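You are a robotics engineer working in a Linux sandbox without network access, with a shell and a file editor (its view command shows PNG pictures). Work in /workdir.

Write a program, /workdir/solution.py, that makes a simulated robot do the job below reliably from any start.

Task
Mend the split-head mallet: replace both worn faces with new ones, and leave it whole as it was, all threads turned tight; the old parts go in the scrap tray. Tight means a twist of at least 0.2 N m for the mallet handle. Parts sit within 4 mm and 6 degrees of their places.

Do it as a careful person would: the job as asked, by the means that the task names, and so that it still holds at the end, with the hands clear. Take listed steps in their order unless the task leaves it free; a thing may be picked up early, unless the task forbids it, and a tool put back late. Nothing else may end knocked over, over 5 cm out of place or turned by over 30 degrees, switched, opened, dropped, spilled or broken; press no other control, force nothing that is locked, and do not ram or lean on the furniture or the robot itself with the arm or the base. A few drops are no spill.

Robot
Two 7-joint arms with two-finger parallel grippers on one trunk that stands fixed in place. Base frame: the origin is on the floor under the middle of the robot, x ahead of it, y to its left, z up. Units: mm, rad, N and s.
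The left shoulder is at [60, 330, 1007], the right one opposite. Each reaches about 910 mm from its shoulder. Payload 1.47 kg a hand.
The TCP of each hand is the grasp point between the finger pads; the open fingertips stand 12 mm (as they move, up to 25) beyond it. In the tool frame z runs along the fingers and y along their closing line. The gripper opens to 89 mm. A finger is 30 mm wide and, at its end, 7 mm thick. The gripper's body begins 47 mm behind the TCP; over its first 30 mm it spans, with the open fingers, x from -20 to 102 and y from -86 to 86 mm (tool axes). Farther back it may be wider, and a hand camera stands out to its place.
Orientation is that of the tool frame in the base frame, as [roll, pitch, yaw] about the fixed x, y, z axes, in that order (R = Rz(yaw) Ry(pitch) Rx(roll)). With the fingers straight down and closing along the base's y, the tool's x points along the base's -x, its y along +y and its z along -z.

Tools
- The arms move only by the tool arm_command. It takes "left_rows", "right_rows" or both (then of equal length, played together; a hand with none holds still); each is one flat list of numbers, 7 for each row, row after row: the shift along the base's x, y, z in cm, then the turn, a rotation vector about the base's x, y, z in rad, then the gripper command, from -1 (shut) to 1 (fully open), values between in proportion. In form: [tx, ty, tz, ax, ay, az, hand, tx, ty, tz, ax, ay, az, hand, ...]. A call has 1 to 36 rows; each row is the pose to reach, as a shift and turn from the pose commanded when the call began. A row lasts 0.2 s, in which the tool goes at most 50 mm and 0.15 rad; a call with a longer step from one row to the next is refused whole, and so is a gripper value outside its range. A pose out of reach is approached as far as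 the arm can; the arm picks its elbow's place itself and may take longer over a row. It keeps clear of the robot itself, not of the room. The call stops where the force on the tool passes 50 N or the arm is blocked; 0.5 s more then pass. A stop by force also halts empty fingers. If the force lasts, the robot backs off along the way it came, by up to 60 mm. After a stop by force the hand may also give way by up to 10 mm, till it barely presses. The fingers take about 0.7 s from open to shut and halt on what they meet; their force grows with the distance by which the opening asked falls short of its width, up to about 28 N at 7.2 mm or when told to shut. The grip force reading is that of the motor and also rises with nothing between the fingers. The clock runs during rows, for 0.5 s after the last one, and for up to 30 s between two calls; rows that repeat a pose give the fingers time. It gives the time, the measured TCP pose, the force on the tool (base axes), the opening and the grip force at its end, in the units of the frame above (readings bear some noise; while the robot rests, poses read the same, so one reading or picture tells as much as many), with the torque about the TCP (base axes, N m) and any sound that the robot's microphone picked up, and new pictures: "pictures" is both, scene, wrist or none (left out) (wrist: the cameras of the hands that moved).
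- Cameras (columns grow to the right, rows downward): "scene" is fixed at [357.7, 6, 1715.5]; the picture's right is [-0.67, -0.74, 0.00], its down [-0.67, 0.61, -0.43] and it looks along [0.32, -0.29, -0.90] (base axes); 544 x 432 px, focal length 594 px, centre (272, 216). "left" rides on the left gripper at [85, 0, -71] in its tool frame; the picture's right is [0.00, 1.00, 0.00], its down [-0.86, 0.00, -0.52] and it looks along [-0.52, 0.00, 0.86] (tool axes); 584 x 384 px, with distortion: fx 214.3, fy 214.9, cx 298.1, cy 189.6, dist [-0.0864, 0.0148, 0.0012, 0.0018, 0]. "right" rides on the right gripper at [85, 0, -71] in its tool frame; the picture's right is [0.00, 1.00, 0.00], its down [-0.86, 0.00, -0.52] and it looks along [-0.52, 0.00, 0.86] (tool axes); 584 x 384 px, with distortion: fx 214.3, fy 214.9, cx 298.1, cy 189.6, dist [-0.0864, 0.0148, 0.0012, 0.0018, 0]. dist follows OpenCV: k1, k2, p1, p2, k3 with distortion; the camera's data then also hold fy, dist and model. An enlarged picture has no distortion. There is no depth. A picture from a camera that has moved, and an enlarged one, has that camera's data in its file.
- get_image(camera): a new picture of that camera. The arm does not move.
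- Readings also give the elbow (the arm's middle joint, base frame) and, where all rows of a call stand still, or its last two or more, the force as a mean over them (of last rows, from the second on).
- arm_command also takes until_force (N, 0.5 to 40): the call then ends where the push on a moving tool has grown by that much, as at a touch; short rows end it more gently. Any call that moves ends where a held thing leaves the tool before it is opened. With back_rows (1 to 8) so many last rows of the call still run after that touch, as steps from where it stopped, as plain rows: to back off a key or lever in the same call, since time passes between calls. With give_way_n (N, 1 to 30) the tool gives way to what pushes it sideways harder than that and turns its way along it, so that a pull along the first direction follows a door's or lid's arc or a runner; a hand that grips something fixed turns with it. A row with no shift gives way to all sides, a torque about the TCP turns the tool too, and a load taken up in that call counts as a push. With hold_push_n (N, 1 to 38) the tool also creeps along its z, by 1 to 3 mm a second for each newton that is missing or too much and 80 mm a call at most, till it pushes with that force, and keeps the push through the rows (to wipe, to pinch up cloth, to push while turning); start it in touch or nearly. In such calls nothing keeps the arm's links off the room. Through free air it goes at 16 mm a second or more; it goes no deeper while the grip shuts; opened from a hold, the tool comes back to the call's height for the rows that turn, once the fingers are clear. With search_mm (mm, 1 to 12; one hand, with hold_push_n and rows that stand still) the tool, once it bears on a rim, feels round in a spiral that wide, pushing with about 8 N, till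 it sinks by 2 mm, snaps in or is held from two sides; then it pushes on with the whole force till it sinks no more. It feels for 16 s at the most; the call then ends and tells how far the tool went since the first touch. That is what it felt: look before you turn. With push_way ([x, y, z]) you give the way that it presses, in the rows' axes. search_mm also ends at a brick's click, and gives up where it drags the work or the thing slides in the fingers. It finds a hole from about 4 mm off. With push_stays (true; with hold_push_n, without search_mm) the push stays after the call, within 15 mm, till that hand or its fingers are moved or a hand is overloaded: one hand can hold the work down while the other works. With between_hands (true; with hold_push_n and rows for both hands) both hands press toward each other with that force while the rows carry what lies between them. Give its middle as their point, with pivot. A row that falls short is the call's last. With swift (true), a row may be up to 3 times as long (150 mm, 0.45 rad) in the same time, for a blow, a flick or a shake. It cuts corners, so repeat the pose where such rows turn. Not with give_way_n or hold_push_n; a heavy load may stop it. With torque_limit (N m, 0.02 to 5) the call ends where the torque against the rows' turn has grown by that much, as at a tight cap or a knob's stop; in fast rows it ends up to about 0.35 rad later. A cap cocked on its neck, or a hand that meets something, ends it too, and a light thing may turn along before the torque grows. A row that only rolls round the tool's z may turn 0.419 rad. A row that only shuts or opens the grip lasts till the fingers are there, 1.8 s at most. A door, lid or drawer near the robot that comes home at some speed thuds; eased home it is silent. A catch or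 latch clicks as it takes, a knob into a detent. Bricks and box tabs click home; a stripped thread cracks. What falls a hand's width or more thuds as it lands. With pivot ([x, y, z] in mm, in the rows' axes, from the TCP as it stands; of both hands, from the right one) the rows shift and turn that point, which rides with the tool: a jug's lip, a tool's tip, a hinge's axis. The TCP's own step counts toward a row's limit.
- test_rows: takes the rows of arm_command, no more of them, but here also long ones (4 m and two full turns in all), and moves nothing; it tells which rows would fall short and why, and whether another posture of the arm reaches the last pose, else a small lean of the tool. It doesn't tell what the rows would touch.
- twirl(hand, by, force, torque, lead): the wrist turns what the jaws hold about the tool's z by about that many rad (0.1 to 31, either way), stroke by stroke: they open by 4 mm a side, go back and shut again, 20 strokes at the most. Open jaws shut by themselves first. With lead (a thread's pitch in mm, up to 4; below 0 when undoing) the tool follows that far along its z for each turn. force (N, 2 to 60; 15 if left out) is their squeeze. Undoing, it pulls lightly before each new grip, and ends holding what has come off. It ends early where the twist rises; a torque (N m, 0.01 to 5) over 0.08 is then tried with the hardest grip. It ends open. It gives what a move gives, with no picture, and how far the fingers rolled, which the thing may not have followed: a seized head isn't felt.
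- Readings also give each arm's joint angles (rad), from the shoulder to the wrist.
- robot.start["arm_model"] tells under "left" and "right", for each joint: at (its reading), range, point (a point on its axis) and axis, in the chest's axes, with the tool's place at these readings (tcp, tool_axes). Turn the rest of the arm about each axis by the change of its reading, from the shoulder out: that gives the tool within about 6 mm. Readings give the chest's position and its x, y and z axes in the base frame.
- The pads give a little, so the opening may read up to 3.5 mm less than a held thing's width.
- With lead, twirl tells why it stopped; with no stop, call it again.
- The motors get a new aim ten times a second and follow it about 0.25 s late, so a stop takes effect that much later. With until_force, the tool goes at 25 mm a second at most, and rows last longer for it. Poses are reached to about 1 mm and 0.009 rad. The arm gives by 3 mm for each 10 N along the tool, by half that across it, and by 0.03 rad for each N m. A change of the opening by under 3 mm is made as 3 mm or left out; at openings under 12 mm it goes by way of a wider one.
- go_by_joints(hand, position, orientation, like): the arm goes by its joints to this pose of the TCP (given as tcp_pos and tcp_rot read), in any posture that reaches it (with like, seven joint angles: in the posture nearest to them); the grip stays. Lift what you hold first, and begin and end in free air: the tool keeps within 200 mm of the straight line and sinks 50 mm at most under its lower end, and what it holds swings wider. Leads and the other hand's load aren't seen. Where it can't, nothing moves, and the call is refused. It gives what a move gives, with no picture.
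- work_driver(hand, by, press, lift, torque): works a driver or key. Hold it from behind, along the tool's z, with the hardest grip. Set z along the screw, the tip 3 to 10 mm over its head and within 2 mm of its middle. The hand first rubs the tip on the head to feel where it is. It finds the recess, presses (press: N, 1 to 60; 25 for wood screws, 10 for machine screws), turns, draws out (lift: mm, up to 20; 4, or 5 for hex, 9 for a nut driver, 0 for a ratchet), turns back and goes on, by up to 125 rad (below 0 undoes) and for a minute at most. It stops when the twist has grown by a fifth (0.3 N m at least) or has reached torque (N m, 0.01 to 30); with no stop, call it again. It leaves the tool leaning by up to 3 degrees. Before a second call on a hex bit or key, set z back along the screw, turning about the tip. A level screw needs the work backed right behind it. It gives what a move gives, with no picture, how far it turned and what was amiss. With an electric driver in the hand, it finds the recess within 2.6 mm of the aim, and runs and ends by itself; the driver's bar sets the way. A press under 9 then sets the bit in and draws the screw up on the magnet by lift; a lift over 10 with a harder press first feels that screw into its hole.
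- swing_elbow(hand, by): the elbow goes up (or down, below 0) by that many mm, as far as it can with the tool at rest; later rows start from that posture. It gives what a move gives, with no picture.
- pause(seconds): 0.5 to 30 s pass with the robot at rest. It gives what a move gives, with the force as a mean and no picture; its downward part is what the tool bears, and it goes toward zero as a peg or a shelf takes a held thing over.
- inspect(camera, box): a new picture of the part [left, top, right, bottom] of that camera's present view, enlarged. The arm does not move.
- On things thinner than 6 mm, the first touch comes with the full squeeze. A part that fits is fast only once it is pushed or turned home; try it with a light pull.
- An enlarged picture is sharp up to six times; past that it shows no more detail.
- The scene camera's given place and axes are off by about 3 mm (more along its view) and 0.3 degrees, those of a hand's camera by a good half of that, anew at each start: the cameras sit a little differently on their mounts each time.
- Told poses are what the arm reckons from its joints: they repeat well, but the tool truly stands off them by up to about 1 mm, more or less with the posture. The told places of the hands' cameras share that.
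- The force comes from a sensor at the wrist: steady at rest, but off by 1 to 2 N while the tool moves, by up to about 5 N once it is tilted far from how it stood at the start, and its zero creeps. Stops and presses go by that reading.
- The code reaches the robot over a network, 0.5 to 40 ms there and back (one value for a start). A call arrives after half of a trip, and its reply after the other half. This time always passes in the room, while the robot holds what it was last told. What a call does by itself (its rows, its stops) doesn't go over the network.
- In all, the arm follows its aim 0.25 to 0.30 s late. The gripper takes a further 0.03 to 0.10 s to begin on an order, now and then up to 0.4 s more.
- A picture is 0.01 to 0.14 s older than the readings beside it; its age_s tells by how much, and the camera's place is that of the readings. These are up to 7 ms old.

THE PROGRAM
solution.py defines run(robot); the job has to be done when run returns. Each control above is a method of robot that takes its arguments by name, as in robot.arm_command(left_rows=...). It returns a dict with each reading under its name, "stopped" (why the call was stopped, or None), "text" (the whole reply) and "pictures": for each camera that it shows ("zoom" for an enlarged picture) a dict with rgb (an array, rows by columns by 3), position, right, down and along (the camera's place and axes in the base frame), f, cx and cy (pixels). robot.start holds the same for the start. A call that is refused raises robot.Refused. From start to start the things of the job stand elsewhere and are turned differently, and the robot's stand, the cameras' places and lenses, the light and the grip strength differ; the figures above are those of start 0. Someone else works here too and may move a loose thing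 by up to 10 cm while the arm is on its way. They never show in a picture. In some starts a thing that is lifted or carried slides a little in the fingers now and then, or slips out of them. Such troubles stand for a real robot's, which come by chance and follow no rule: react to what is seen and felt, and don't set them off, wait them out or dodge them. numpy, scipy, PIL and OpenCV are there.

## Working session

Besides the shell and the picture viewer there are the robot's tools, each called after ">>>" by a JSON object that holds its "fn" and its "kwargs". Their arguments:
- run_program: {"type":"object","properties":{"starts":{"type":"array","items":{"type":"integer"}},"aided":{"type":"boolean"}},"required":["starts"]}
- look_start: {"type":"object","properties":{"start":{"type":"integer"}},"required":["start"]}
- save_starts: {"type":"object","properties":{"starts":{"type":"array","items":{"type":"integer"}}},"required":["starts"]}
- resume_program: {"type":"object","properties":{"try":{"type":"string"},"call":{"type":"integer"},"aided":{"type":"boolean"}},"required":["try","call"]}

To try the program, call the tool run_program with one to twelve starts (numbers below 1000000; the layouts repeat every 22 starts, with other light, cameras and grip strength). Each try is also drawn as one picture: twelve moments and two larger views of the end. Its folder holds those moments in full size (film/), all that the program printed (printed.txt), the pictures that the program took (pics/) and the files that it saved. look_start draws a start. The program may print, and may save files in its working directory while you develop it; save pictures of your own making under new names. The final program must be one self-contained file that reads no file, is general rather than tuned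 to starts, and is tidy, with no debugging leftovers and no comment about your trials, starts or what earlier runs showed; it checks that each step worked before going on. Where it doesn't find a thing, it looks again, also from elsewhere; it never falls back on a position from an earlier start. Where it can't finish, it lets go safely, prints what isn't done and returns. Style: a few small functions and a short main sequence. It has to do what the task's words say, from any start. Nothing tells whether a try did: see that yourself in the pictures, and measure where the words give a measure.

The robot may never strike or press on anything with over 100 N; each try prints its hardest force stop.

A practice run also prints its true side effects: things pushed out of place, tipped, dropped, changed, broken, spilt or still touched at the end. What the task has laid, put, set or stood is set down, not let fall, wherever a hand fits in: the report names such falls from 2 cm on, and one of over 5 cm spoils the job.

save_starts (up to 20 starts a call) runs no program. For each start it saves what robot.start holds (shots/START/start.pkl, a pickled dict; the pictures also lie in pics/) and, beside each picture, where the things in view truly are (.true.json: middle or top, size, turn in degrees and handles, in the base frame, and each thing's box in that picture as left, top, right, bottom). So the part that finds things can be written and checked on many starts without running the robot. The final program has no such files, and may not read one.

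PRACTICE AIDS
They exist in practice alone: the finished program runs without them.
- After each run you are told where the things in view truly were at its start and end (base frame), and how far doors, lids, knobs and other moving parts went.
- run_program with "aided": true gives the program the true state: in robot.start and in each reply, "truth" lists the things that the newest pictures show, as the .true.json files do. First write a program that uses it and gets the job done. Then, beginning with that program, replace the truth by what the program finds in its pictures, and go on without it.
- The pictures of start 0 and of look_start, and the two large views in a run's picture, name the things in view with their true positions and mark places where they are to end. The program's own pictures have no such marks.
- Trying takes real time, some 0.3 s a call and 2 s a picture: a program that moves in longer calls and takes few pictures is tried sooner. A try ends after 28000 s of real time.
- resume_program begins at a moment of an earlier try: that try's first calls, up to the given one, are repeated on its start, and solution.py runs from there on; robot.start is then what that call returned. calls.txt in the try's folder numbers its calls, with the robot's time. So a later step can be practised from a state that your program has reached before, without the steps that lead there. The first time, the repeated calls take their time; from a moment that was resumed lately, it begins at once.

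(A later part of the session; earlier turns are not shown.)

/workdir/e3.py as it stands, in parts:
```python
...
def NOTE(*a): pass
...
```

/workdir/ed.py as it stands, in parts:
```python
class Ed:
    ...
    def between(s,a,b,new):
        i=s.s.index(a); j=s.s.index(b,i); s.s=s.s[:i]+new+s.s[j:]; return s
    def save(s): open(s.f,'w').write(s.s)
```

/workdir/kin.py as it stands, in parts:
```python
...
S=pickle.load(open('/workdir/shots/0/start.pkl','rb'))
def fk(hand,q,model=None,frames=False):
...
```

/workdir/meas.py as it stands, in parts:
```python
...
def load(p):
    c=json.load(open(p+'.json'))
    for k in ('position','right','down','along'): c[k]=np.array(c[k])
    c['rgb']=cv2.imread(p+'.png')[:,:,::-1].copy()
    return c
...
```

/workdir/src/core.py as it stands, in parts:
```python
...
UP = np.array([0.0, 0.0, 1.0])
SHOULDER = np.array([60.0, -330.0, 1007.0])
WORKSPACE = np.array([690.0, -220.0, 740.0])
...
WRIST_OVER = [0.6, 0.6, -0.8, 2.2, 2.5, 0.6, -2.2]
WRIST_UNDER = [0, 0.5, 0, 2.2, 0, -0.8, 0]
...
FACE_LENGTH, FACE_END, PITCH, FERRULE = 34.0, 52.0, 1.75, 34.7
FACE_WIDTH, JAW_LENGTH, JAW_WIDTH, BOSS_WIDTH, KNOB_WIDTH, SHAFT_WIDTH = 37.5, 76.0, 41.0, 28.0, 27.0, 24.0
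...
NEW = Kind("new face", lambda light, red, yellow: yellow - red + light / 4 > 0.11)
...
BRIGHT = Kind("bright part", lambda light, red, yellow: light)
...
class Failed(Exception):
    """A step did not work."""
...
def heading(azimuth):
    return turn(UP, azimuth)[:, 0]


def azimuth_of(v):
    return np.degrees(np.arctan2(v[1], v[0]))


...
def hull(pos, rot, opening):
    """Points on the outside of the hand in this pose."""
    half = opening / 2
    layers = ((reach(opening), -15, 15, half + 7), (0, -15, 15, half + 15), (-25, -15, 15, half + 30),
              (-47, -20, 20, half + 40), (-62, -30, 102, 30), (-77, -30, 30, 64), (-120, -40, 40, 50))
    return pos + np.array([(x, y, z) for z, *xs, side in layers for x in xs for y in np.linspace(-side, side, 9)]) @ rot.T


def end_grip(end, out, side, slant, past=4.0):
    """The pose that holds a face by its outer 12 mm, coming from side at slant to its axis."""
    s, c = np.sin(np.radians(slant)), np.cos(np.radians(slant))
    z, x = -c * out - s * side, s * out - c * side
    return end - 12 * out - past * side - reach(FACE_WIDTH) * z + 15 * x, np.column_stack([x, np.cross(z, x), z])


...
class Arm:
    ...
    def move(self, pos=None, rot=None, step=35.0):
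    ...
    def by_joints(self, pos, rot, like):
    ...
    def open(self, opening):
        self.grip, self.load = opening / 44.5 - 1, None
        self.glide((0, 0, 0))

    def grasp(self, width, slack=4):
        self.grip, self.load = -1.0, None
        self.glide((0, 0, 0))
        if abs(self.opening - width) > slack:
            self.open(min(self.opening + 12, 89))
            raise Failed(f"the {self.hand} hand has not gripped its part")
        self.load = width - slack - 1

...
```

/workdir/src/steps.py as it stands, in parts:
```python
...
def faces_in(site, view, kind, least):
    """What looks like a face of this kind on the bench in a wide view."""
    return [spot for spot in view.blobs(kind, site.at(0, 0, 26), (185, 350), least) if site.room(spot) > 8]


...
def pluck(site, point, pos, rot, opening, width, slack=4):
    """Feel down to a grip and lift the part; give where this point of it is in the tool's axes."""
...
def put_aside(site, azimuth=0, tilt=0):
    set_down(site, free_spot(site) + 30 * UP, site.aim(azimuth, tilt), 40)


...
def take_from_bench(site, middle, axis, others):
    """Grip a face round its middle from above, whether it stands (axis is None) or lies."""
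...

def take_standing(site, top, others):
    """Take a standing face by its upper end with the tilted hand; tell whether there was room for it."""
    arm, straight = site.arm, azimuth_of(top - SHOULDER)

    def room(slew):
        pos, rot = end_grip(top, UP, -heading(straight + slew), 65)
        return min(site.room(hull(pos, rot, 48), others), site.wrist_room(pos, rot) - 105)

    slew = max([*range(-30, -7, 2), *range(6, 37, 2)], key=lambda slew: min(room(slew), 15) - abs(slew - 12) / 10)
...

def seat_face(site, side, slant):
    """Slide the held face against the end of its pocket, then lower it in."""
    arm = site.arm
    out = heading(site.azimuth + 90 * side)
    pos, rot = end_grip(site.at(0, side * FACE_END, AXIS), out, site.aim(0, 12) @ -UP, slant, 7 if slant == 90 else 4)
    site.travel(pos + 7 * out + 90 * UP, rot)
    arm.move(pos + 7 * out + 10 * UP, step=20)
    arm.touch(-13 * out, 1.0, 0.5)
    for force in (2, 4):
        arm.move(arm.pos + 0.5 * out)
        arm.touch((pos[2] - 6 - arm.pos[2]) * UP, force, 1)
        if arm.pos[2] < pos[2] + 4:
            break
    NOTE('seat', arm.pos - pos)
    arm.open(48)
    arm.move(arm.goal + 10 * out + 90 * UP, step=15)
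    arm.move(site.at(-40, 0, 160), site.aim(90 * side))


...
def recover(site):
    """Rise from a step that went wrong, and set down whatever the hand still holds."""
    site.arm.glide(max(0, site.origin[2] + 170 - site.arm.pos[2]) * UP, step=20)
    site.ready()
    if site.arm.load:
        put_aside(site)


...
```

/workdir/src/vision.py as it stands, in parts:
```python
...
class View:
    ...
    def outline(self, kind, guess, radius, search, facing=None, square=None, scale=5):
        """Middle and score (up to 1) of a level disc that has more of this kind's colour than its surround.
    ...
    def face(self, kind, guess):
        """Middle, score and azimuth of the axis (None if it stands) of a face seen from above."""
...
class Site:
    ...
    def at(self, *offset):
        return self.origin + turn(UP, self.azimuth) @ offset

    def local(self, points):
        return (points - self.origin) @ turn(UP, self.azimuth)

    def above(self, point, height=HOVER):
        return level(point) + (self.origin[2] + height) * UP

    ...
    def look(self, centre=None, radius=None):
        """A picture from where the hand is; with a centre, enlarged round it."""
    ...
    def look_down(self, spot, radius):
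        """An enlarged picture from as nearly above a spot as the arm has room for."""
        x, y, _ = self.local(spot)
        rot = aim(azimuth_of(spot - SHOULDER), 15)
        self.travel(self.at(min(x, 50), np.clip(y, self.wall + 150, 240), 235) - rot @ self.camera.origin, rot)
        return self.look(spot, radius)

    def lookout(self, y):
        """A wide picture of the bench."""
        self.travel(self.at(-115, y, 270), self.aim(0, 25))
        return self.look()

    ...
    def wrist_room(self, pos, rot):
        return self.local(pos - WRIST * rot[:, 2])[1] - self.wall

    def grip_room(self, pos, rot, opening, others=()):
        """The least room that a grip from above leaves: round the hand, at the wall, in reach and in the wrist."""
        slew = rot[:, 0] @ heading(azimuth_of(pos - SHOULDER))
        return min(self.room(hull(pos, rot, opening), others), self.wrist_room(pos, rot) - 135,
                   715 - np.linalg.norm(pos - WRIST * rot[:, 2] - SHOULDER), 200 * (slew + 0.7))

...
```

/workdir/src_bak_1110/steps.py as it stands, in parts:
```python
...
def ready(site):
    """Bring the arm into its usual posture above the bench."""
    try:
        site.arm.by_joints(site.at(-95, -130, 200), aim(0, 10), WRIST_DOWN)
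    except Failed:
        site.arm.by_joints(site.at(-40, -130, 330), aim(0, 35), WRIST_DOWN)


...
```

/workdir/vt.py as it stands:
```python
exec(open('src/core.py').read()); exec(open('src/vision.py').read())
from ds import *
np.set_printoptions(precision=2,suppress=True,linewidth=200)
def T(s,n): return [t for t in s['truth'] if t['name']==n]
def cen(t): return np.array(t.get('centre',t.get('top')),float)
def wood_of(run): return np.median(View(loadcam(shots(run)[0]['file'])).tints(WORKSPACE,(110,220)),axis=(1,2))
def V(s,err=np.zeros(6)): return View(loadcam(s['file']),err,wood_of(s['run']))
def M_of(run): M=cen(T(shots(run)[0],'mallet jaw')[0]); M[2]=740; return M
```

```bash
cd /workdir && cat src/dev.py b.sh fin.sh ed.py; ls runs | tail -14; wc runs/033_start166/log.txt; cut -c1-220 runs/033_start166/log.txt | head -150 | tail -60
```

```text
import json as _json, traceback as _tb
class Spy:
    def __init__(s, robot):
        s.r, s.start, s.Refused, s.n = robot, robot.start, robot.Refused, 0
        if not (s.start.get('pictures') or {}).get('right'): s.start = dict(s.start, pictures=robot.get_image(camera='right')['pictures'])
        s.f = open('log.txt', 'w'); s.j = open('calls.jsonl', 'w'); s.seen = {}; s.truth = robot.start.get('truth', [])
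    def note(s, *a): print('#', *a, file=s.f, flush=True)
    def __getattr__(s, name):
        def call(**kw):
            r = getattr(s.r, name)(**kw); s.n += 1
            st = [f for f in _tb.extract_stack()[:-1] if f.name not in ('<module>',)][-9:]
            names = [f.name for f in st]
            if 'run' in names: names = names[names.index('run') + 1:]
            h = kw.get('hand') or kw.get('camera') or ('left' if 'left_rows' in kw else 'right')
            if h == 'scene': h = 'right'
            rec = {k: v for k, v in r.items() if k not in ('pictures', 'text')}; rec.update(n=s.n, call=name, by=names, hand=h)
            s.j.write(_json.dumps(rec, default=lambda o: np.asarray(o).tolist()) + '\n'); s.j.flush()
            if name in ('get_image', 'inspect'):
                s.truth = r.get('truth', [])
                T = [f"{t['name'].replace('mallet ', '')}{[round(v) for v in t.get('centre', t.get('top'))]}/{t['yaw']:.0f}/{t.get('tilt')}" for t in s.truth
                     if t['name'] not in ('scrap tray',) and s.seen.get((t['name'], str(t.get('centre', t.get('top'))), t.get('tilt'))) is None]
                for t in s.truth: s.seen[(t['name'], str(t.get('centre', t.get('top'))), t.get('tilt'))] = 1
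                print(s.n, name, h[0], '>'.join(names[-3:]), *T, file=s.f, flush=True)
            else:
                R = Rotation.from_euler('xyz', r[h + '_tcp_rot']).as_matrix()
                print(s.n, f"{r['time_s']:.0f}s", h[0], '>'.join(n for n in names if n != 'glide'), r[h + '_tcp_pos'], f"az{azimuth_of(R[:, 0]):.0f}", 'F', r[h + '_wrist_force'], 'o', r[h + '_opening'],
                      'q', np.round(r[h + '_joint angles'], 1).tolist(), (r['stopped'] or '')[-60:], file=s.f, flush=True)
            return r
        return call
_run = run
np.set_printoptions(precision=2, suppress=True, linewidth=200)
def NOTE(*a): SPY.note(*[round(float(v), 2) if isinstance(v, (float, np.floating)) else v for v in a])
def run(robot):
    global SPY
    SPY = Spy(robot)
    try: _run(SPY)
    except Exception:
        SPY.note(_tb.format_exc()); print(_tb.format_exc()[-400:])
cd /workdir && cat src/core.py src/vision.py src/steps.py src/dev.py > solution.py && python -m pyflakes solution.py 2>/dev/null; python -c "import ast;ast.parse(open('solution.py').read())"; wc -l solution.py
# the final program: no notes, no spy
cd /workdir && cat src/core.py src/vision.py src/steps.py | grep -v "^ *NOTE(" > solution.py && python -c "import ast;ast.parse(open('solution.py').read())" && wc -l solution.py
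class Ed:
    def __init__(s,f): s.f=f; s.s=open(f).read()
    def rep(s,a,b):
        assert s.s.count(a)==1,(s.s.count(a),a); s.s=s.s.replace(a,b); return s
    def between(s,a,b,new):
        i=s.s.index(a); j=s.s.index(b,i); s.s=s.s[:i]+new+s.s[j:]; return s
    def save(s): open(s.f,'w').write(s.s)
031_start151
032_start149
033_start145
033_start148
033_start153
033_start155
033_start157
033_start158
033_start161
033_start164
033_start166
033_start168
033_start171
033_start172
  459  8157 53838 runs/033_start166/log.txt
83 inspect r find>look_down>look
# in tray 0.18
84 259s r renew_head>scrap_faces>take_worn_face>find_stud>look_down>travel>move [645.5, -150.6, 883.7] az17 F [0.4, 0.4, -0.3] o 47.3 q [0.3, 0.4, 0.0, 1.9, -0.0, 0.6, 0.0] 
85 260s r run>renew_head>scrap_faces>take_worn_face>find_stud>look_down>look>rest [645.8, -151.1, 883.6] az17 F [0.4, 0.1, -0.1] o 47.3 q [0.3, 0.4, 0.0, 1.9, -0.0, 0.6, 0.0] 
86 inspect r find_stud>look_down>look
# stud [ 1.   -0.48  0.  ] 0.87 drift [-0.08  0.19  0.  ] M [ 705.82 -131.52  738.99] -0.22
87 261s r run>renew_head>scrap_faces>take_worn_face>take_from_crown>pluck>open [645.8, -151.1, 883.6] az17 F [0.3, 0.1, -0.1] o 52.5 q [0.3, 0.4, 0.0, 1.9, -0.0, 0.6, 0.0] 
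88 265s r renew_head>scrap_faces>take_worn_face>take_from_crown>pluck>travel>move [706.0, -186.7, 879.6] az-90 F [0.2, 0.1, 0.0] o 52.5 q [0.4, 0.8, -0.3, 1.2, 0.2, 1.2, 1.7] 
89 266s r run>renew_head>scrap_faces>take_worn_face>take_from_crown>pluck>move [706.2, -186.1, 832.6] az-90 F [0.6, 0.1, 0.2] o 52.5 q [0.4, 0.8, -0.3, 1.3, 0.2, 1.1, 1.7] 
90 270s r run>renew_head>scrap_faces>take_worn_face>take_from_crown>pluck>touch [706.0, -187.2, 792.0] az-90 F [0.3, 0.0, -0.1] o 52.5 q [0.4, 0.9, -0.3, 1.3, 0.2, 1.0, 1.7] 
91 271s r run>renew_head>scrap_faces>take_worn_face>take_from_crown>pluck>grasp [706.1, -187.2, 792.2] az-90 F [0.1, 0.0, 0.2] o 38.0 q [0.4, 0.9, -0.3, 1.3, 0.2, 1.0, 1.7] 
92 273s r run>renew_head>scrap_faces>take_worn_face>take_from_crown>pluck>move [706.4, -186.8, 851.1] az-90 F [0.2, -0.1, 0.2] o 0.0 q [0.4, 0.8, -0.3, 1.2, 0.2, 1.1, 1.7] ng left the tool; the commanded pose is now the 
# RETRY the right hand has lost its part
93 274s r run>renew_head>recover [706.2, -187.0, 909.0] az-90 F [0.5, 0.0, 0.1] o 0.0 q [0.4, 0.8, -0.3, 1.1, 0.2, 1.3, 1.7] 
94 277s r run>renew_head>recover>ready>by_joints [610.2, -260.7, 938.7] az0 F [0.4, 0.1, 0.0] o 0.0 q [0.2, 0.2, -0.1, 1.9, -0.0, 0.8, 0.1] 
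95 279s r run>renew_head>scrap_faces>find>look_down>travel>move [645.4, 21.9, 883.1] az31 F [0.9, -0.2, 0.1] o 0.0 q [0.4, 0.6, 0.2, 1.5, -0.2, 0.8, 0.1] 
96 280s r run>renew_head>scrap_faces>find>look_down>look>rest [644.4, 22.6, 883.4] az31 F [0.4, 0.0, -0.1] o 0.0 q [0.4, 0.6, 0.2, 1.5, -0.2, 0.8, 0.1] 
97 inspect r find>look_down>look
# in tray 0.18
98 282s r renew_head>scrap_faces>take_worn_face>find_stud>look_down>travel>move [646.7, -150.1, 883.9] az17 F [0.4, 0.1, -0.2] o 0.0 q [0.2, 0.4, 0.1, 1.9, -0.1, 0.6, 0.0] 
99 283s r run>renew_head>scrap_faces>take_worn_face>find_stud>look_down>look>rest [646.6, -150.1, 883.9] az17 F [0.4, 0.1, -0.2] o 0.0 q [0.2, 0.4, 0.1, 1.9, -0.1, 0.6, 0.0] 
100 inspect r find_stud>look_down>look
# stud [ 1.34 -0.47  0.  ] 0.86 drift [-0.18  0.    0.  ] M [ 705.81 -131.51  738.89] -0.2
101 285s r run>renew_head>scrap_faces>take_worn_face>lookout>travel>move [590.8, -130.9, 1009.5] az-0 F [0.5, 0.0, 0.2] o 0.0 q [0.3, 0.0, 0.1, 2.0, -0.3, 0.7, 0.6] 
102 286s r run>renew_head>scrap_faces>take_worn_face>lookout>look>rest [590.9, -130.5, 1009.1] az-0 F [0.5, 0.1, -0.2] o 0.0 q [0.3, 0.0, 0.1, 2.0, -0.3, 0.7, 0.6] 
103 get_image r take_worn_face>lookout>look
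104 288s r renew_head>scrap_faces>take_worn_face><genexpr>>look_down>travel>move [673.7, -272.2, 883.7] az6 F [0.3, 0.2, -0.2] o 0.0 q [0.1, 0.4, 0.0, 1.8, -0.0, 0.6, 0.0] 
105 289s r run>renew_head>scrap_faces>take_worn_face><genexpr>>look_down>look>rest [673.5, -271.7, 883.7] az6 F [0.3, 0.2, -0.2] o 0.0 q [0.1, 0.4, 0.0, 1.8, -0.0, 0.6, 0.0] 
106 inspect r <genexpr>>look_down>look
# worn? [  29.23 -133.53   19.  ] 0.79 None
# room 12.49 60.0 [ 0.  0. -1.] 60
107 291s r run>renew_head>scrap_faces>take_worn_face>take_from_bench>pluck>open [673.5, -271.7, 883.7] az6 F [0.4, 0.3, -0.1] o 60.3 q [0.1, 0.4, 0.0, 1.8, -0.0, 0.6, 0.0] 
108 293s r renew_head>scrap_faces>take_worn_face>take_from_bench>pluck>travel>move [734.4, -265.1, 879.6] az60 F [0.2, 0.1, 0.0] o 60.3 q [-0.0, 0.8, 0.2, 1.1, -0.1, 1.2, -0.9] 
109 295s r run>renew_head>scrap_faces>take_worn_face>take_from_bench>pluck>move [734.7, -265.4, 815.7] az60 F [0.2, -0.2, -0.6] o 60.3 q [-0.0, 0.9, 0.2, 1.1, -0.1, 1.1, -0.9] 
110 299s r run>renew_head>scrap_faces>take_worn_face>take_from_bench>pluck>touch [734.5, -265.1, 774.9] az60 F [0.5, 0.1, 0.0] o 60.3 q [-0.0, 1.0, 0.2, 1.2, -0.2, 1.0, -0.9] 
111 300s r run>renew_head>scrap_faces>take_worn_face>take_from_bench>pluck>grasp [734.6, -265.0, 775.2] az60 F [0.2, 0.0, 0.2] o 37.2 q [-0.0, 1.0, 0.2, 1.2, -0.2, 1.0, -0.9] 
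112 303s r run>renew_head>scrap_faces>take_worn_face>take_from_bench>pluck>move [735.1, -265.6, 879.1] az60 F [0.2, 0.1, -0.8] o 37.2 q [-0.0, 0.8, 0.2, 1.1, -0.1, 1.3, -0.9] 
113 306s r run>renew_head>scrap_faces>set_down>travel>move [702.2, 65.4, 879.0] az55 F [0.1, 0.0, -0.9] o 37.2 q [0.5, 1.0, 0.2, 1.0, -0.2, 1.0, -0.3] 
114 307s r run>renew_head>scrap_faces>set_down>move [702.7, 64.9, 824.2] az56 F [0.3, 0.2, -0.4] o 37.2 q [0.5, 1.0, 0.2, 1.0, -0.2, 0.9, -0.3] 
115 314s r run>renew_head>scrap_faces>set_down>touch [702.9, 65.0, 782.3] az56 F [0.4, 0.3, 0.5] o 37.2 q [0.5, 1.1, 0.2, 1.0, -0.2, 0.8, -0.3] ose now lies on the row's line, as far along as the tool got
116 315s r run>renew_head>scrap_faces>set_down>touch [702.7, 65.1, 782.3] az56 F [0.4, 0.1, 0.6] o 37.2 q [0.5, 1.1, 0.2, 1.0, -0.2, 0.8, -0.3] ose now lies on the row's line, as far along as the tool got
# down [ 0.51 -0.13  3.01]
117 316s r run>renew_head>scrap_faces>set_down>open [702.6, 65.0, 782.1] az56 F [0.5, 0.1, 0.0] o 47.3 q [0.5, 1.1, 0.2, 1.0, -0.2, 0.8, -0.3] 
118 318s r run>renew_head>scrap_faces>set_down>move [702.7, 65.1, 877.0] az55 F [0.5, 0.1, 0.0] o 47.3 q [0.5, 1.0, 0.2, 1.0, -0.2, 1.0, -0.3] 
119 320s r run>renew_head>scrap_faces>find>look_down>travel>move [645.0, 22.9, 883.2] az31 F [0.2, 0.1, -0.7] o 47.3 q [0.4, 0.6, 0.1, 1.5, -0.1, 0.8, 0.1] 
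120 321s r run>renew_head>scrap_faces>find>look_down>look>rest [645.0, 22.9, 883.0] az31 F [0.5, 0.0, -0.2] o 47.3 q [0.4, 0.6, 0.1, 1.5, -0.1, 0.8, 0.1] 
121 inspect r find>look_down>look
# in tray 0.34
122 324s r run>renew_head>renew_faces>find_stud>look_down>travel>move [645.6, -150.3, 883.4] az17 F [0.4, 0.0, -0.1] o 47.3 q [0.3, 0.4, 0.0, 1.9, -0.0, 0.6, 0.0] 
123 325s r run>renew_head>renew_faces>find_stud>look_down>look>rest [645.6, -150.3, 883.4] az17 F [0.5, 0.1, -0.2] o 47.3 q [0.3, 0.4, 0.0, 1.9, -0.0, 0.6, 0.0] 
124 inspect r find_stud>look_down>look
# stud [ 1.28 -0.4   0.  ] 0.86 drift [0.01 0.09 0.  ] M [ 705.81 -131.5   738.88] -0.2
# seated? 1 -3.38 31.52 0.2 175
# seated? -1 6.47 -34.81 0.23 0
125 327s r run>renew_head>renew_faces>take_new_face>lookout>travel>move [590.0, -280.3, 1008.6] az-0 F [0.6, 0.1, -0.1] o 47.3 q [0.2, -0.1, -0.1, 2.2, -0.1, 0.6, 0.2] 
126 328s r run>renew_head>renew_faces>take_new_face>lookout>look>rest [590.2, -279.8, 1008.4] az-0 F [0.7, 0.2, -0.1] o 47.3 q [0.2, -0.1, -0.1, 2.2, -0.1, 0.6, 0.2] 
127 get_image r take_new_face>lookout>look
128 329s r run>renew_head>renew_faces>take_new_face>look>rest [590.1, -279.8, 1008.4] az-0 F [0.8, 0.4, -0.2] o 47.3 q [0.2, -0.1, -0.1, 2.2, -0.1, 0.6, 0.2] 
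129 inspect r renew_faces>take_new_face>look
# new [-117.1 -262.4   26. ] [-116.8 -261.7   34. ] 0.8 1
```

```bash
cd /workdir && sed -n 151,170p runs/033_start166/log.txt | cut -c1-260; python - <<'E'
import json
for l in open('runs/033_start166/calls.jsonl'):
    r=json.loads(l)
    if 130<=r['n']<=140 and 'right_elbow' in r: print(r['n'], r['call'], r['right_tcp_pos'], r['right_elbow'], r['right_joint angles'], r['stopped'])
E
cat e3.py; cat kin.py
```

```text
# approach -364 -261 89 -8 42.45
130 330s r run>renew_head>renew_faces>take_new_face>take_standing>open [590.2, -281.1, 1008.5] az-0 F [0.6, 0.2, -0.4] o 47.3 q [0.2, -0.1, -0.1, 2.2, -0.1, 0.6, 0.2] 
131 333s r run>renew_head>renew_faces>take_new_face>take_standing>by_joints [576.7, -389.9, 955.2] az-15 F [0.9, 0.2, -0.2] o 47.3 q [-0.2, 0.1, 0.2, 2.7, 0.4, -0.8, -0.2] 
132 334s r run>renew_head>renew_faces>take_new_face>take_standing>by_joints [567.2, -387.1, 915.1] az-15 F [0.8, 0.2, -0.3] o 47.3 q [-0.4, 0.3, 0.5, 2.7, 0.4, -1.0, -0.2] 
133 335s r run>renew_head>renew_faces>take_new_face>take_standing>look>rest [567.4, -387.2, 914.9] az-15 F [0.7, 0.0, -0.2] o 47.3 q [-0.4, 0.3, 0.5, 2.7, 0.4, -1.0, -0.2] 
134 inspect r take_new_face>take_standing>look
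# face [ 588.71 -392.52  772.88] 0.8
135 336s r run>renew_head>renew_faces>take_new_face>take_standing>move [573.2, -388.2, 869.6] az-15 F [0.9, 0.2, -0.2] o 47.3 q [-0.4, 0.5, 0.4, 2.6, 0.4, -1.2, -0.2]  arm was blocked; the commanded pose is now the measured one
# RETRY the right arm did not get to [ 578. -390.  830.] stopped in row 5 (right hand): the arm was blocked; the commanded pose is now the measured one
136 337s r run>renew_head>recover [572.6, -389.9, 907.2] az-15 F [0.8, 0.1, -0.2] o 47.3 q [-0.4, 0.3, 0.4, 2.7, 0.4, -1.0, -0.2] 
137 340s r run>renew_head>recover>ready>by_joints [610.2, -261.3, 939.1] az0 F [0.3, 0.0, -0.3] o 47.3 q [0.1, 0.2, 0.1, 1.9, -0.0, 0.8, 0.2] 
138 342s r run>renew_head>scrap_faces>find>look_down>travel>move [645.6, 21.5, 883.1] az31 F [0.8, -1.1, 0.1] o 47.3 q [0.4, 0.6, 0.2, 1.5, -0.1, 0.8, 0.1] 
139 343s r run>renew_head>scrap_faces>find>look_down>look>rest [644.6, 23.1, 883.2] az31 F [0.4, 0.0, -0.2] o 47.3 q [0.4, 0.6, 0.2, 1.5, -0.1, 0.8, 0.1] 
140 inspect r find>look_down>look
# in tray 0.34
141 345s r run>renew_head>renew_faces>find_stud>look_down>travel>move [646.3, -151.6, 883.1] az17 F [0.6, -0.6, -0.3] o 47.3 q [0.2, 0.4, 0.1, 1.9, -0.1, 0.6, 0.1] 
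142 346s r run>renew_head>renew_faces>find_stud>look_down>look>rest [645.8, -150.9, 883.2] az17 F [0.7, 0.0, 0.0] o 47.3 q [0.2, 0.4, 0.1, 1.9, -0.1, 0.6, 0.1] 
143 inspect r find_stud>look_down>look
# stud [ 1.25 -0.54  0.  ] 0.85 drift [0.02 0.33 0.  ] M [ 705.81 -131.48  738.89] -0.2
# seated? 1 -3.45 30.44 0.19 175
130 arm_command [590.2, -281.1, 1008.5] [85.1, -329.0, 1303.9] [0.169, -0.094, -0.063, 2.183, -0.091, 0.625, 0.171] None
131 go_by_joints [576.7, -389.9, 955.2] [150.8, -332.9, 1290.0] [-0.164, 0.136, 0.234, 2.681, 0.422, -0.841, -0.178] None
132 go_by_joints [567.2, -387.1, 915.1] [191.2, -358.0, 1273.0] [-0.389, 0.302, 0.471, 2.691, 0.417, -1.014, -0.218] None
133 pause [567.4, -387.2, 914.9] [191.2, -358.0, 1273.0] [-0.387, 0.302, 0.469, 2.691, 0.415, -1.014, -0.218] None
135 arm_command [573.2, -388.2, 869.6] [241.1, -375.8, 1239.0] [-0.363, 0.511, 0.421, 2.628, 0.356, -1.157, -0.225] stopped in row 5 (right hand): the arm was blocked; the commanded pose is now the measured one
136 arm_command [572.6, -389.9, 907.2] [200.9, -361.1, 1267.2] [-0.375, 0.342, 0.445, 2.67, 0.398, -1.03, -0.218] None
137 go_by_joints [610.2, -261.3, 939.1] [165.0, -320.0, 1285.0] [0.058, 0.185, 0.079, 1.946, -0.047, 0.838, 0.159] None
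138 arm_command [645.6, 21.5, 883.1] [253.0, -236.9, 1212.9] [0.403, 0.63, 0.176, 1.496, -0.147, 0.768, 0.084] None
139 pause [644.6, 23.1, 883.2] [253.2, -236.9, 1213.9] [0.405, 0.628, 0.178, 1.497, -0.147, 0.766, 0.084] None
from vt import *
import re,pickle,json
def NOTE(*a): pass
lay=pickle.load(open('pics/lay.pkl','rb')); sv={}; used={}
for f in sorted(glob.glob('runs/0[23]*/log.txt')):
    L=int(f.split('start')[1].split('/')[0])%22
    m=re.findall(r'# approach (-\d+) (-\d+) (\d+) (\S+)',open(f).read())
    if m: sv[L]=[int(v) for v in m[0][:3]]
    R=[json.loads(l) for l in open(f.replace('log.txt','calls.jsonl'))]
    for r in R:
        if any(b in r['by'] for b in('take_standing',)) and 'right_tcp_rot' in r and r['call']!='inspect':
            z=Rotation.from_euler('xyz',r['right_tcp_rot']).as_matrix()[:,2]; w=np.array(r['right_tcp_pos'])-250*z
            if z[2]>-0.6: used.setdefault(f[5:17],[]).append((round(w[1]-lay[L][0]+365),round(w[0]),r['right_joint angles'][4]>1.5,bool(r['stopped'])))
print(sorted((min(v),k) for k,v in used.items())[:8])
site=Site.__new__(Site); site.tray=None
for L in range(22):
    My,F=lay[L]; site.assume(vec(705,My,740),0)
    if L not in sv: print(L,'no survey',My,F); continue
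    site.wall,site.edge,site.foot=sv[L]; F=sorted(F); out=[]
    for i,(x,y) in enumerate(F):
        top=vec(x,y,774); others=[vec(*F[1],766)] if i==0 else []; straight=azimuth_of(top-SHOULDER)
        def room(slew,w=True):
            pos,rot=end_grip(top,UP,-heading(straight+slew),65)
            return min(site.room(hull(pos,rot,48),others), site.local(pos-250*rot[:,2])[1]-site.wall-105 if w else 99)
        s=[max([*range(-30,-7,2),*range(6,37,2)],key=lambda s:min(room(s,w),15)-abs(s-12)/10) for w in(False,True)]
        out.append(f"({x-705:.0f},{y-My:.0f}) {s[0]}->{s[1]} room {room(s[1]):.0f}")
    print(L,sv[L],*out,sep='  ')
import numpy as np, pickle
from scipy.spatial.transform import Rotation as Rot
from scipy.optimize import least_squares
S=pickle.load(open('/workdir/shots/0/start.pkl','rb'))
def fk(hand,q,model=None,frames=False):
    m=(model or S['arm_model'])[hand]
    R=np.eye(3); t=np.zeros(3); pts=[]
    for a,p,ax,qi in zip(m['at'],m['point'],m['axis'],q):
        p=np.array(p); ax=np.array(ax); ax=ax/np.linalg.norm(ax)
        Ri=Rot.from_rotvec(ax*(qi-a)).as_matrix()
        pts.append(R@p+t+[0,0,1007])
        t=R@(p-Ri@p)+t; R=R@Ri
    pos=R@np.array(m['tcp'])+t+[0,0,1007]; Rt=R@np.array(m['tool_axes']).T
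    return (pos,Rt,pts) if frames else (pos,Rt)
def ik(hand,pos,R,q0=None,w=1e-3):
    m=S['arm_model'][hand]; q0=np.array(m['at'] if q0 is None else q0); rg=np.array(m['range'])
    def f(q):
        p,Rt=fk(hand,q)
        return np.r_[p-pos,300*Rot.from_matrix(Rt@R.T).as_rotvec(),w*(q-q0)]
    r=least_squares(f,np.clip(q0,rg[:,0]+1e-3,rg[:,1]-1e-3),bounds=(rg[:,0],rg[:,1]))
    return r.x,np.linalg.norm(r.fun[:6])
DOWN=np.diag([-1.,1,-1])
if __name__=='__main__':
    for y in (-230,-180,-130):
        for z in (980,1000,1010,1020,1030,1040,1060,1080):
            q,e=ik('right',np.array([705,y,z]),DOWN)
            print(y,z,np.round(q,2),round(e,1))
```

```bash
cd /workdir && python e3.py 2>&1 | cut -c1-400; grep -h "^# approach" runs/03[13]*/log.txt | sort | uniq -c | sort -k6,6n | head -30; grep -n -i "forearm\|outside" runs/033_start166/printed.txt | head -3 | cut -c1-300; python - <<'E'
from kin import *
m=S['arm_model']['right']
print(np.round(m['range'],2).tolist())
for q in ([-0.363, 0.511, 0.421, 2.628, 0.356, -1.157, -0.225],):
    p,R,pts=fk('right',q,frames=True); print(p.round(), [x.round().tolist() for x in pts])
E
```

```text
[((47, 411, True, True), '031_start148'), ((66, 587, True, False), '031_start142'), ((68, 416, True, False), '031_start147'), ((72, 490, True, False), '031_start149'), ((73, 486, True, False), '031_start146'), ((78, 388, True, False), '031_start140'), ((80, 341, True, False), '028_start122'), ((81, 340, True, False), '031_start144')]
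0  [-364, -175, 92]  (-59,-119) 16->16 room 17  (24,-118) 12->12 room 20
1  [-365, -213, 96]  (-62,-143) 12->12 room 39  (40,-268) 12->-8 room 47
2  [-364, -243, 80]  (-83,-105) 24->24 room 17  (37,-182) 12->12 room 40
3  [-364, -214, 95]  (-97,-175) 12->12 room 60  (21,-136) 12->12 room 31
4  [-364, -127, 92]  (-88,-293) 10->6 room 19  (29,-142) 12->12 room 35
5 no survey -130.0 [(np.float64(663.0), np.float64(-238.0)), (np.float64(700.0), np.float64(-354.0))]
6  [-364, -143, 78]  (-110,-184) 12->12 room 19  (135,-311) -18->-18 room 16
7  [-364, -241, 92]  (-125,-104) 14->14 room 15  (27,-256) 12->10 room 16
8  [-365, -244, 96]  (-70,-125) 12->12 room 30  (114,-314) -14->-14 room 9
9  [-364, -214, 95]  (-30,-182) 12->12 room 59  (20,-321) -30->-30 room 11
10  [-364, -204, 98]  (9,-152) 12->12 room 41  (126,-256) 16->-8 room 9
11  [-365, -225, 82]  (-83,-134) 12->12 room 32  (0,-162) 12->12 room 51
12  [-364, -261, 89]  (-117,-262) 12->-8 room 42  (-59,-163) 12->12 room 32
13  [-364, -173, 94]  (-82,-108) 12->12 room 17  (-34,-189) 12->12 room 16
14  [-364, -215, 95]  (18,-106) 12->12 room 16  (30,-277) 10->-8 room 36
15  [-363, -259, 92]  (-42,-275) 12->-8 room 38  (98,-299) -8->-8 room 6
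16  [-365, -204, 98]  (54,-238) 12->-8 room 37  (130,-253) 24->-8 room 5
17  [-363, -243, 84]  (-91,-229) 12->6 room 17  (35,-278) 10->-8 room 35
18  [-365, -185, 71]  (-104,-231) 12->6 room 18  (-48,-97) 20->20 room 15
19  [-364, -173, 71]  (-83,-88) 36->36 room 8  (12,-163) 12->12 room 51
20 no survey -130.0 [(np.float64(642.0), np.float64(-210.0)), (np.float64(732.0), np.float64(-286.0))]
21  [-364, -221, 92]  (-22,-236) 12->12 room 24  (46,-269) 12->6 room 22
      1 # approach -364 -173 71 12 51.67
      1 # approach -364 -173 71 36 8.35
      1 # approach -364 -185 71 12 34.56
      1 # approach -364 -185 71 12 55.5
      1 # approach -364 -185 71 20 14.89
      1 # approach -365 -185 71 20 15.08
      1 # approach -365 -185 71 6 17.43
      1 # approach -365 -225 82 12 27.85
      1 # approach -365 -225 82 12 31.91
      1 # approach -365 -225 82 12 59.39
      1 # approach -363 -243 84 -8 35.1
      1 # approach -363 -243 84 6 16.28
      1 # approach -364 -243 84 10 16.75
      1 # approach -364 -243 84 12 57.54
      1 # approach -364 -261 89 -8 42.45
      1 # approach -364 -261 89 -8 42.46
      1 # approach -364 -261 89 -8 42.47
      1 # approach -364 -261 89 -8 42.5
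      1 # approach -364 -261 89 -8 42.52
      1 # approach -364 -261 89 -8 42.56
      1 # approach -364 -261 89 -8 42.58
      1 # approach -364 -262 89 12 29.53
      1 # approach -364 -262 89 12 58.31
      2 # approach -364 -261 89 -8 42.69
      1 # approach -363 -259 92 -8 6.14
      1 # approach -363 -259 92 12 16.65
      1 # approach -364 -127 92 12 33.99
      1 # approach -364 -127 92 6 19.26
      1 # approach -364 -221 92 12 24.46
      1 # approach -364 -221 92 6 22.11
4:Mishap: the right arm did not get to [ 577. -389.  830.] stopped in row 5 (right hand): the arm was blocked (forearm on something outside); the commanded pose is now the measured one.
5:Mishap: the right arm did not get to [ 577. -390.  830.] stopped in row 5 (right hand): the arm was blocked (forearm on something outside); the commanded pose is now the measured one.
7:Mishap: the right arm did not get to [ 577. -389.  830.] stopped in row 5 (right hand): the arm was blocked (forearm on something outside); the commanded pose is now the measured one.
[[-3.05, 3.05], [-2.02, 2.06], [-3.05, 3.05], [-0.05, 3.16], [-3.05, 3.05], [-1.66, 3.11], [-3.05, 3.05]]
[ 574. -388.  870.] [[60.0, -330.0, 1007.0], [60.0, -330.0, 1007.0], [194.0, -381.0, 1263.0], [241.0, -376.0, 1239.0], [331.0, -307.0, 907.0], [331.0, -307.0, 907.0], [442.0, -354.0, 933.0]]
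```

```bash
cd /workdir && ls runs/033_start166 runs/033_start166/film | head -40
```

```text
runs/033_start166:
calls.jsonl
calls.txt
film
film.png
log.txt
pics
printed.txt
solution.py

runs/033_start166/film:
00_0s.png
01_18s.png
02_35s.png
03_182s.png
04_218s.png
05_257s.png
06_286s.png
07_337s.png
08_395s.png
09_463s.png
10_546s.png
11_609s.png
```

View /workdir/runs/033_start166/film/07_337s.png

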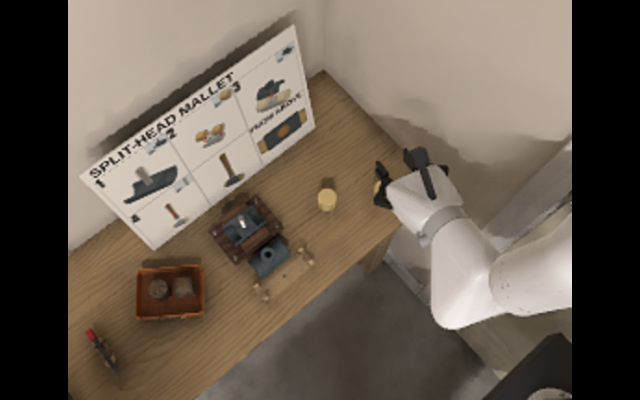

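```bash
cd /workdir && python - <<'E'
import cv2,numpy as np
a=[cv2.imread(f'runs/033_start166/film/{n}.png')[:,68:572] for n in('00_0s','02_35s','07_337s')]
b=[cv2.resize(x[120:400,280:504],None,fx=2.2,fy=2.2,interpolation=cv2.INTER_CUBIC) for x in a]
cv2.imwrite('pics/door.png',np.hstack(b))
E
```

```text
(no output)
```

View /workdir/pics/door.png

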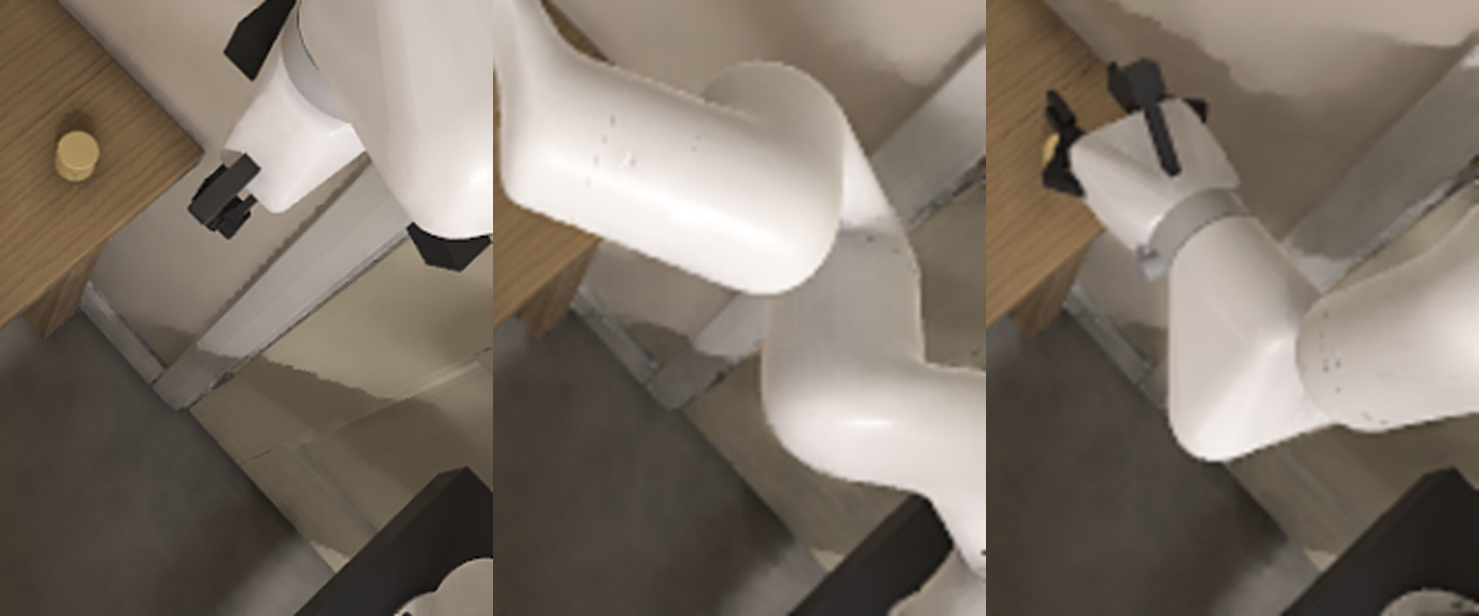

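```bash
cd /workdir && cat > fa.py <<'E'
from kin import *
import glob,json
lay=pickle.load(open('pics/lay.pkl','rb'))
m=S['arm_model']['right']
def geo(q):
    R=np.eye(3); t=np.zeros(3); pts=[]; axs=[]
    for a,p,ax,qi in zip(m['at'],m['point'],m['axis'],q):
        p=np.array(p); ax=np.array(ax); ax=ax/np.linalg.norm(ax)
        Ri=Rot.from_rotvec(ax*(qi-a)).as_matrix()
        pts.append(R@p+t+[0,0,1007]); axs.append(R@ax)
        t=R@(p-Ri@p)+t; R=R@Ri
    return pts,axs
if __name__=='__main__':
    out=[]
    for f in sorted(glob.glob('runs/0[23]*/calls.jsonl')):
        L=int(f.split('start')[1].split('/')[0])%22; wall=lay[L][0]-365; best={}
        for l in open(f):
            r=json.loads(l)
            if 'right_joint angles' not in r: continue
            q=r['right_joint angles']; pts,axs=geo(q)
            s=np.sign(geo([0,0,0,2,0,.7,0])[1][5][1])
            b=pts[5]-s*axs[5]*130
            key=('take_standing' in r['by'], q[4]>1.5)
            row=(round(b[1]-wall),round(b[0]),round(b[2]),round(pts[5][1]-wall),f[5:17],L,r['by'][-2] if len(r['by'])>1 else '', 'blocked' in (r['stopped'] or ''))
            if key not in best or row<best[key]: best[key]=row
        out+=[(k,v) for k,v in best.items()]
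    for key in ((True,False),(False,False)):
        print(key)
        for k,v in sorted(o for o in out if o[0]==key)[:16]: print('  ',v)
E
python fa.py
```

```text
(True, False)
   (6, 513, 830, 132, '031_start147', 15, 'grasp', False)
   (21, 447, 832, 147, '033_start168', 14, 'move', False)
   (21, 452, 833, 148, '033_start171', 17, 'grasp', False)
   (24, 525, 838, 146, '031_start140', 8, 'move', False)
   (28, 525, 840, 148, '024_start96/', 8, 'move', False)
   (31, 545, 831, 159, '033_start164', 10, 'grasp', False)
   (32, 549, 832, 160, '033_start148', 16, 'grasp', False)
   (34, 550, 852, 153, '028_start116', 6, '_gl', False)
   (48, 454, 833, 172, '033_start155', 1, 'move', False)
   (55, 373, 830, 172, '028_start119', 9, '_gl', False)
   (58, 291, 972, 180, '033_start166', 12, 'take_standing', False)
   (70, 444, 1213, 197, '031_start148', 16, 'open', False)
   (73, 435, 1209, 201, '031_start146', 14, 'open', False)
   (73, 436, 1210, 201, '028_start123', 13, '_gl', False)
   (73, 437, 1210, 201, '031_start149', 17, 'open', False)
   (73, 438, 1212, 201, '033_start172', 18, 'open', False)
(False, False)
   (-33, 532, 1059, 75, '026_start108', 20, '_gl', True)
   (-12, 620, 1092, 103, '028_start118', 8, '_gl', False)
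   (3, 549, 837, 128, '021_start72/', 6, 'move', False)
   (3, 556, 817, 133, '020_start54/', 10, 'g', False)
   (8, 513, 830, 134, '021_start81/', 15, 'grasp', False)
   (13, 528, 837, 137, '021_start74/', 8, 'grasp', False)
   (16, 557, 994, 133, '026_start103', 15, '_gl', False)
   (17, 574, 1110, 146, '030_start137', 5, '_gl', False)
   (19, 562, 1107, 149, '029_start125', 15, 'look', False)
   (22, 597, 1033, 152, '030_start133', 1, '_gl', False)
   (28, 567, 1243, 158, '029_start130', 20, '_gl', False)
   (29, 559, 1104, 159, '029_start124', 14, '_gl', False)
   (31, 528, 1088, 158, '026_start106', 18, '_gl', True)
   (36, 553, 1246, 166, '029_start129', 19, '_gl', False)
   (38, 312, 1363, 157, '022_start84/', 18, 'run', False)
   (38, 542, 1127, 165, '030_start132', 0, '_gl', False)
```

```bash
cd /workdir && cp src/steps.py src/steps_033.bak && python - <<'E'
from ed import Ed
e=Ed('src/steps.py')
e.between('def take_standing(','def seat_face(','''def best_slew(site, top, others):
    """How far off the line from the shoulder the tilted hand has room to take a standing face, or None."""
    def room(slew):
        pos, rot = end_grip(top, UP, -heading(azimuth_of(top - SHOULDER) + slew), 65)
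        return min(site.room(hull(pos, rot, 48), others), site.wrist_room(pos, rot) - 75)

    # Slewed to the right, the forearm bulges towards the wall: that is only safe far from the door.
    slews = [*range(6, 37, 2), *(range(-30, -7, 2) if top[0] > WORKSPACE[0] else ())]
    slew = max(slews, key=lambda slew: min(room(slew), 15) - abs(slew - 12) / 10)
    NOTE('approach', site.wall, site.edge, site.foot, slew, room(slew))
    return slew if room(slew) > 1 else None


def take_standing(site, top, slew):
    """Take a standing face by its upper end with the tilted hand."""
    arm, straight = site.arm, azimuth_of(top - SHOULDER)
    side = -heading(straight + slew)
    pos, rot = end_grip(top, UP, side, 65)
    drawn_back = pos + 170 * UP - max(top[0] - 620, 0) * heading(straight)
    posture = WRIST_OVER if slew > 0 else WRIST_UNDER
    arm.open(48)
    arm.by_joints(drawn_back, rot, posture)
    arm.by_joints(pos + 130 * UP + 10 * side, rot, posture)
    for height in (45, 0):
        top, score = site.look(top, 40).outline(BRIGHT, top, 18.5, 12)
        NOTE('face', top, score)
        if score < 0.35:
            raise Failed("the new face is no longer where it was")
        pos, rot = end_grip(top, UP, side, 65)
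        arm.move(pos + height * UP, step=20 if height else 10)
    arm.grasp(FACE_WIDTH, 2)
    arm.move(pos + 100 * UP, step=15)
    arm.move(drawn_back)
    site.ready()


def take_lying(site, middle, axis, others):
    """Take a lying face by an end from above; tell whether there was room for it."""
    for out in (heading(axis), -heading(axis)):
        grip = *end_grip(middle + FACE_LENGTH / 2 * out, out, UP, 90, past=7), 50
        if site.grip_room(*grip, others) > 0:
            pluck(site, middle, *grip, FACE_WIDTH, 2)
            return True
    return False


def take_new_face(site, done):
    """Take the nearest new face by an end and give the grip's slant; one that is hard to get at is moved first."""
    for y in (-150, -150, 0, -190, 150, -150, -150):
        faces = [spot for spot in faces_in(site, site.lookout(y), NEW, 0.55)
                 if all(np.linalg.norm(spot - site.at(0, 45 * side, 26)) > 28 for side in done)]
        if not faces:
            continue
        spot, *others = sorted(faces, key=lambda face: face[0])
        top, score = site.look(spot, 45).outline(BRIGHT, site.above(spot, FACE_LENGTH), 18.5, 16)
        NOTE('new', site.local(spot), site.local(top), score, len(others))
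        slew = best_slew(site, top, others)
        if score > 0.55 and slew is not None:
            try:
                take_standing(site, top, slew)
                return 65
            except Failed as trouble:
                recover(site, trouble)
        middle, score, axis = site.look_down(spot, 50).face(BRIGHT, site.above(spot, 19))
        NOTE('lying?', site.local(middle), score, axis)
        if score < 0.4:
            continue
        if axis is not None and take_lying(site, middle, axis, others):
            return 90
        take_from_bench(site, middle, axis, others)
        put_aside(site)
    raise Failed("a new face is not to be had")


''')
e.save()
E
grep -h "^# lying" runs/0[23]*/log.txt | head -20; grep -n "recover" src/*.py | cut -c1-140; cat src/drop.py src/x4.py src/x5.py
```

```text
# lying? [-92.97 -84.2   19.  ] 0.73 15
src/steps.py:328:                recover(site, trouble)
src/steps.py:415:def recover(site):
src/steps.py:428:                recover(site)
src/steps.py:537:            recover(site)
src/x6.py:21:            if bad: recover(site); site.look_down(site.at(0, -40, 30), 110)


import random as _random
DROP = {}          # name of a function on the stack at the grasp -> chance
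_rnd = _random.Random(); _state = dict(t=None, n=0)
_glide, _grasp, _by_joints = Arm.glide, Arm.grasp, Arm.by_joints
def _g(self, *a, **k):
    _state['t'] = None
    _grasp(self, *a, **k)
    names = [f.name for f in _tb.extract_stack()]
    if self.hand == 'right' and 'find_stud' not in names and 'shift_jaw' not in names and _state['n'] < DROP.get('most', 99) and _rnd.random() < max([0] + [p for n, p in DROP.items() if n in names]):
        _state['t'] = _rnd.uniform(DROP.get('lo', 0.7), DROP.get('hi', 3.8)); _state['n'] += 1
def _gl(self, shift, spin=(0, 0, 0), step=35.0, **options):
    if _state['t'] is None or not self.load or self.hand != 'right' or options: return _glide(self, shift, spin, step, **options)
    shift, spin = vec(*shift), vec(*spin)
    count = int(min(36, 1 + max(np.linalg.norm(shift) / step, np.linalg.norm(spin) / 0.13)))
    if _state['t'] > 0.2 * count + 0.5:
        _state['t'] -= 0.2 * count + 0.5; return _glide(self, shift, spin, step)
    m = min(int(_state['t'] / 0.2), count - 1); _state['t'] = None; g = min((self.opening + 14) / 44.5 - 1, 1)
    rows = [float(v) for i, k in enumerate(np.arange(1, count + 1) / count) for v in (*(k * shift / 10), *(k * spin), -1 if i < m else g)]
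    NOTE('DROP', m, count, self.goal + shift * m / count)
    self.robot.arm_command(right_rows=rows[:7 * (m + 2)]); self.robot.pause(seconds=0.5)
    self.read(self.robot.arm_command(right_rows=[0, 0, 0, 0, 0, 0, -1]))
def _bj(self, *a):
    if _state['t'] is not None and self.load and self.hand == 'right': _state['t'] = 0; _gl(self, (0, 0, 0))
    return _by_joints(self, *a)
Arm.grasp, Arm.glide, Arm.by_joints = _g, _gl, _bj

DROP.update(park_jaw=0.7, fit_jaw=0.5, lo=1.6, hi=2.6, most=4)
scrap_faces = renew_faces = lambda site: None
def fit_jaw(site, _f=fit_jaw):
    try: return _f(site)
    except Failed as e:
        if 'both faces' not in str(e): raise
    NOTE('FITTED')
    if _state['n'] < 3: raise Failed('again')
    raise SPY.Refused('all done')

DROP.update(take_from_crown=0.5, take_standing=0.6, most=3)
_rh = renew_head
def renew_head(site):
    _rh(site); raise Failed('all done')
```

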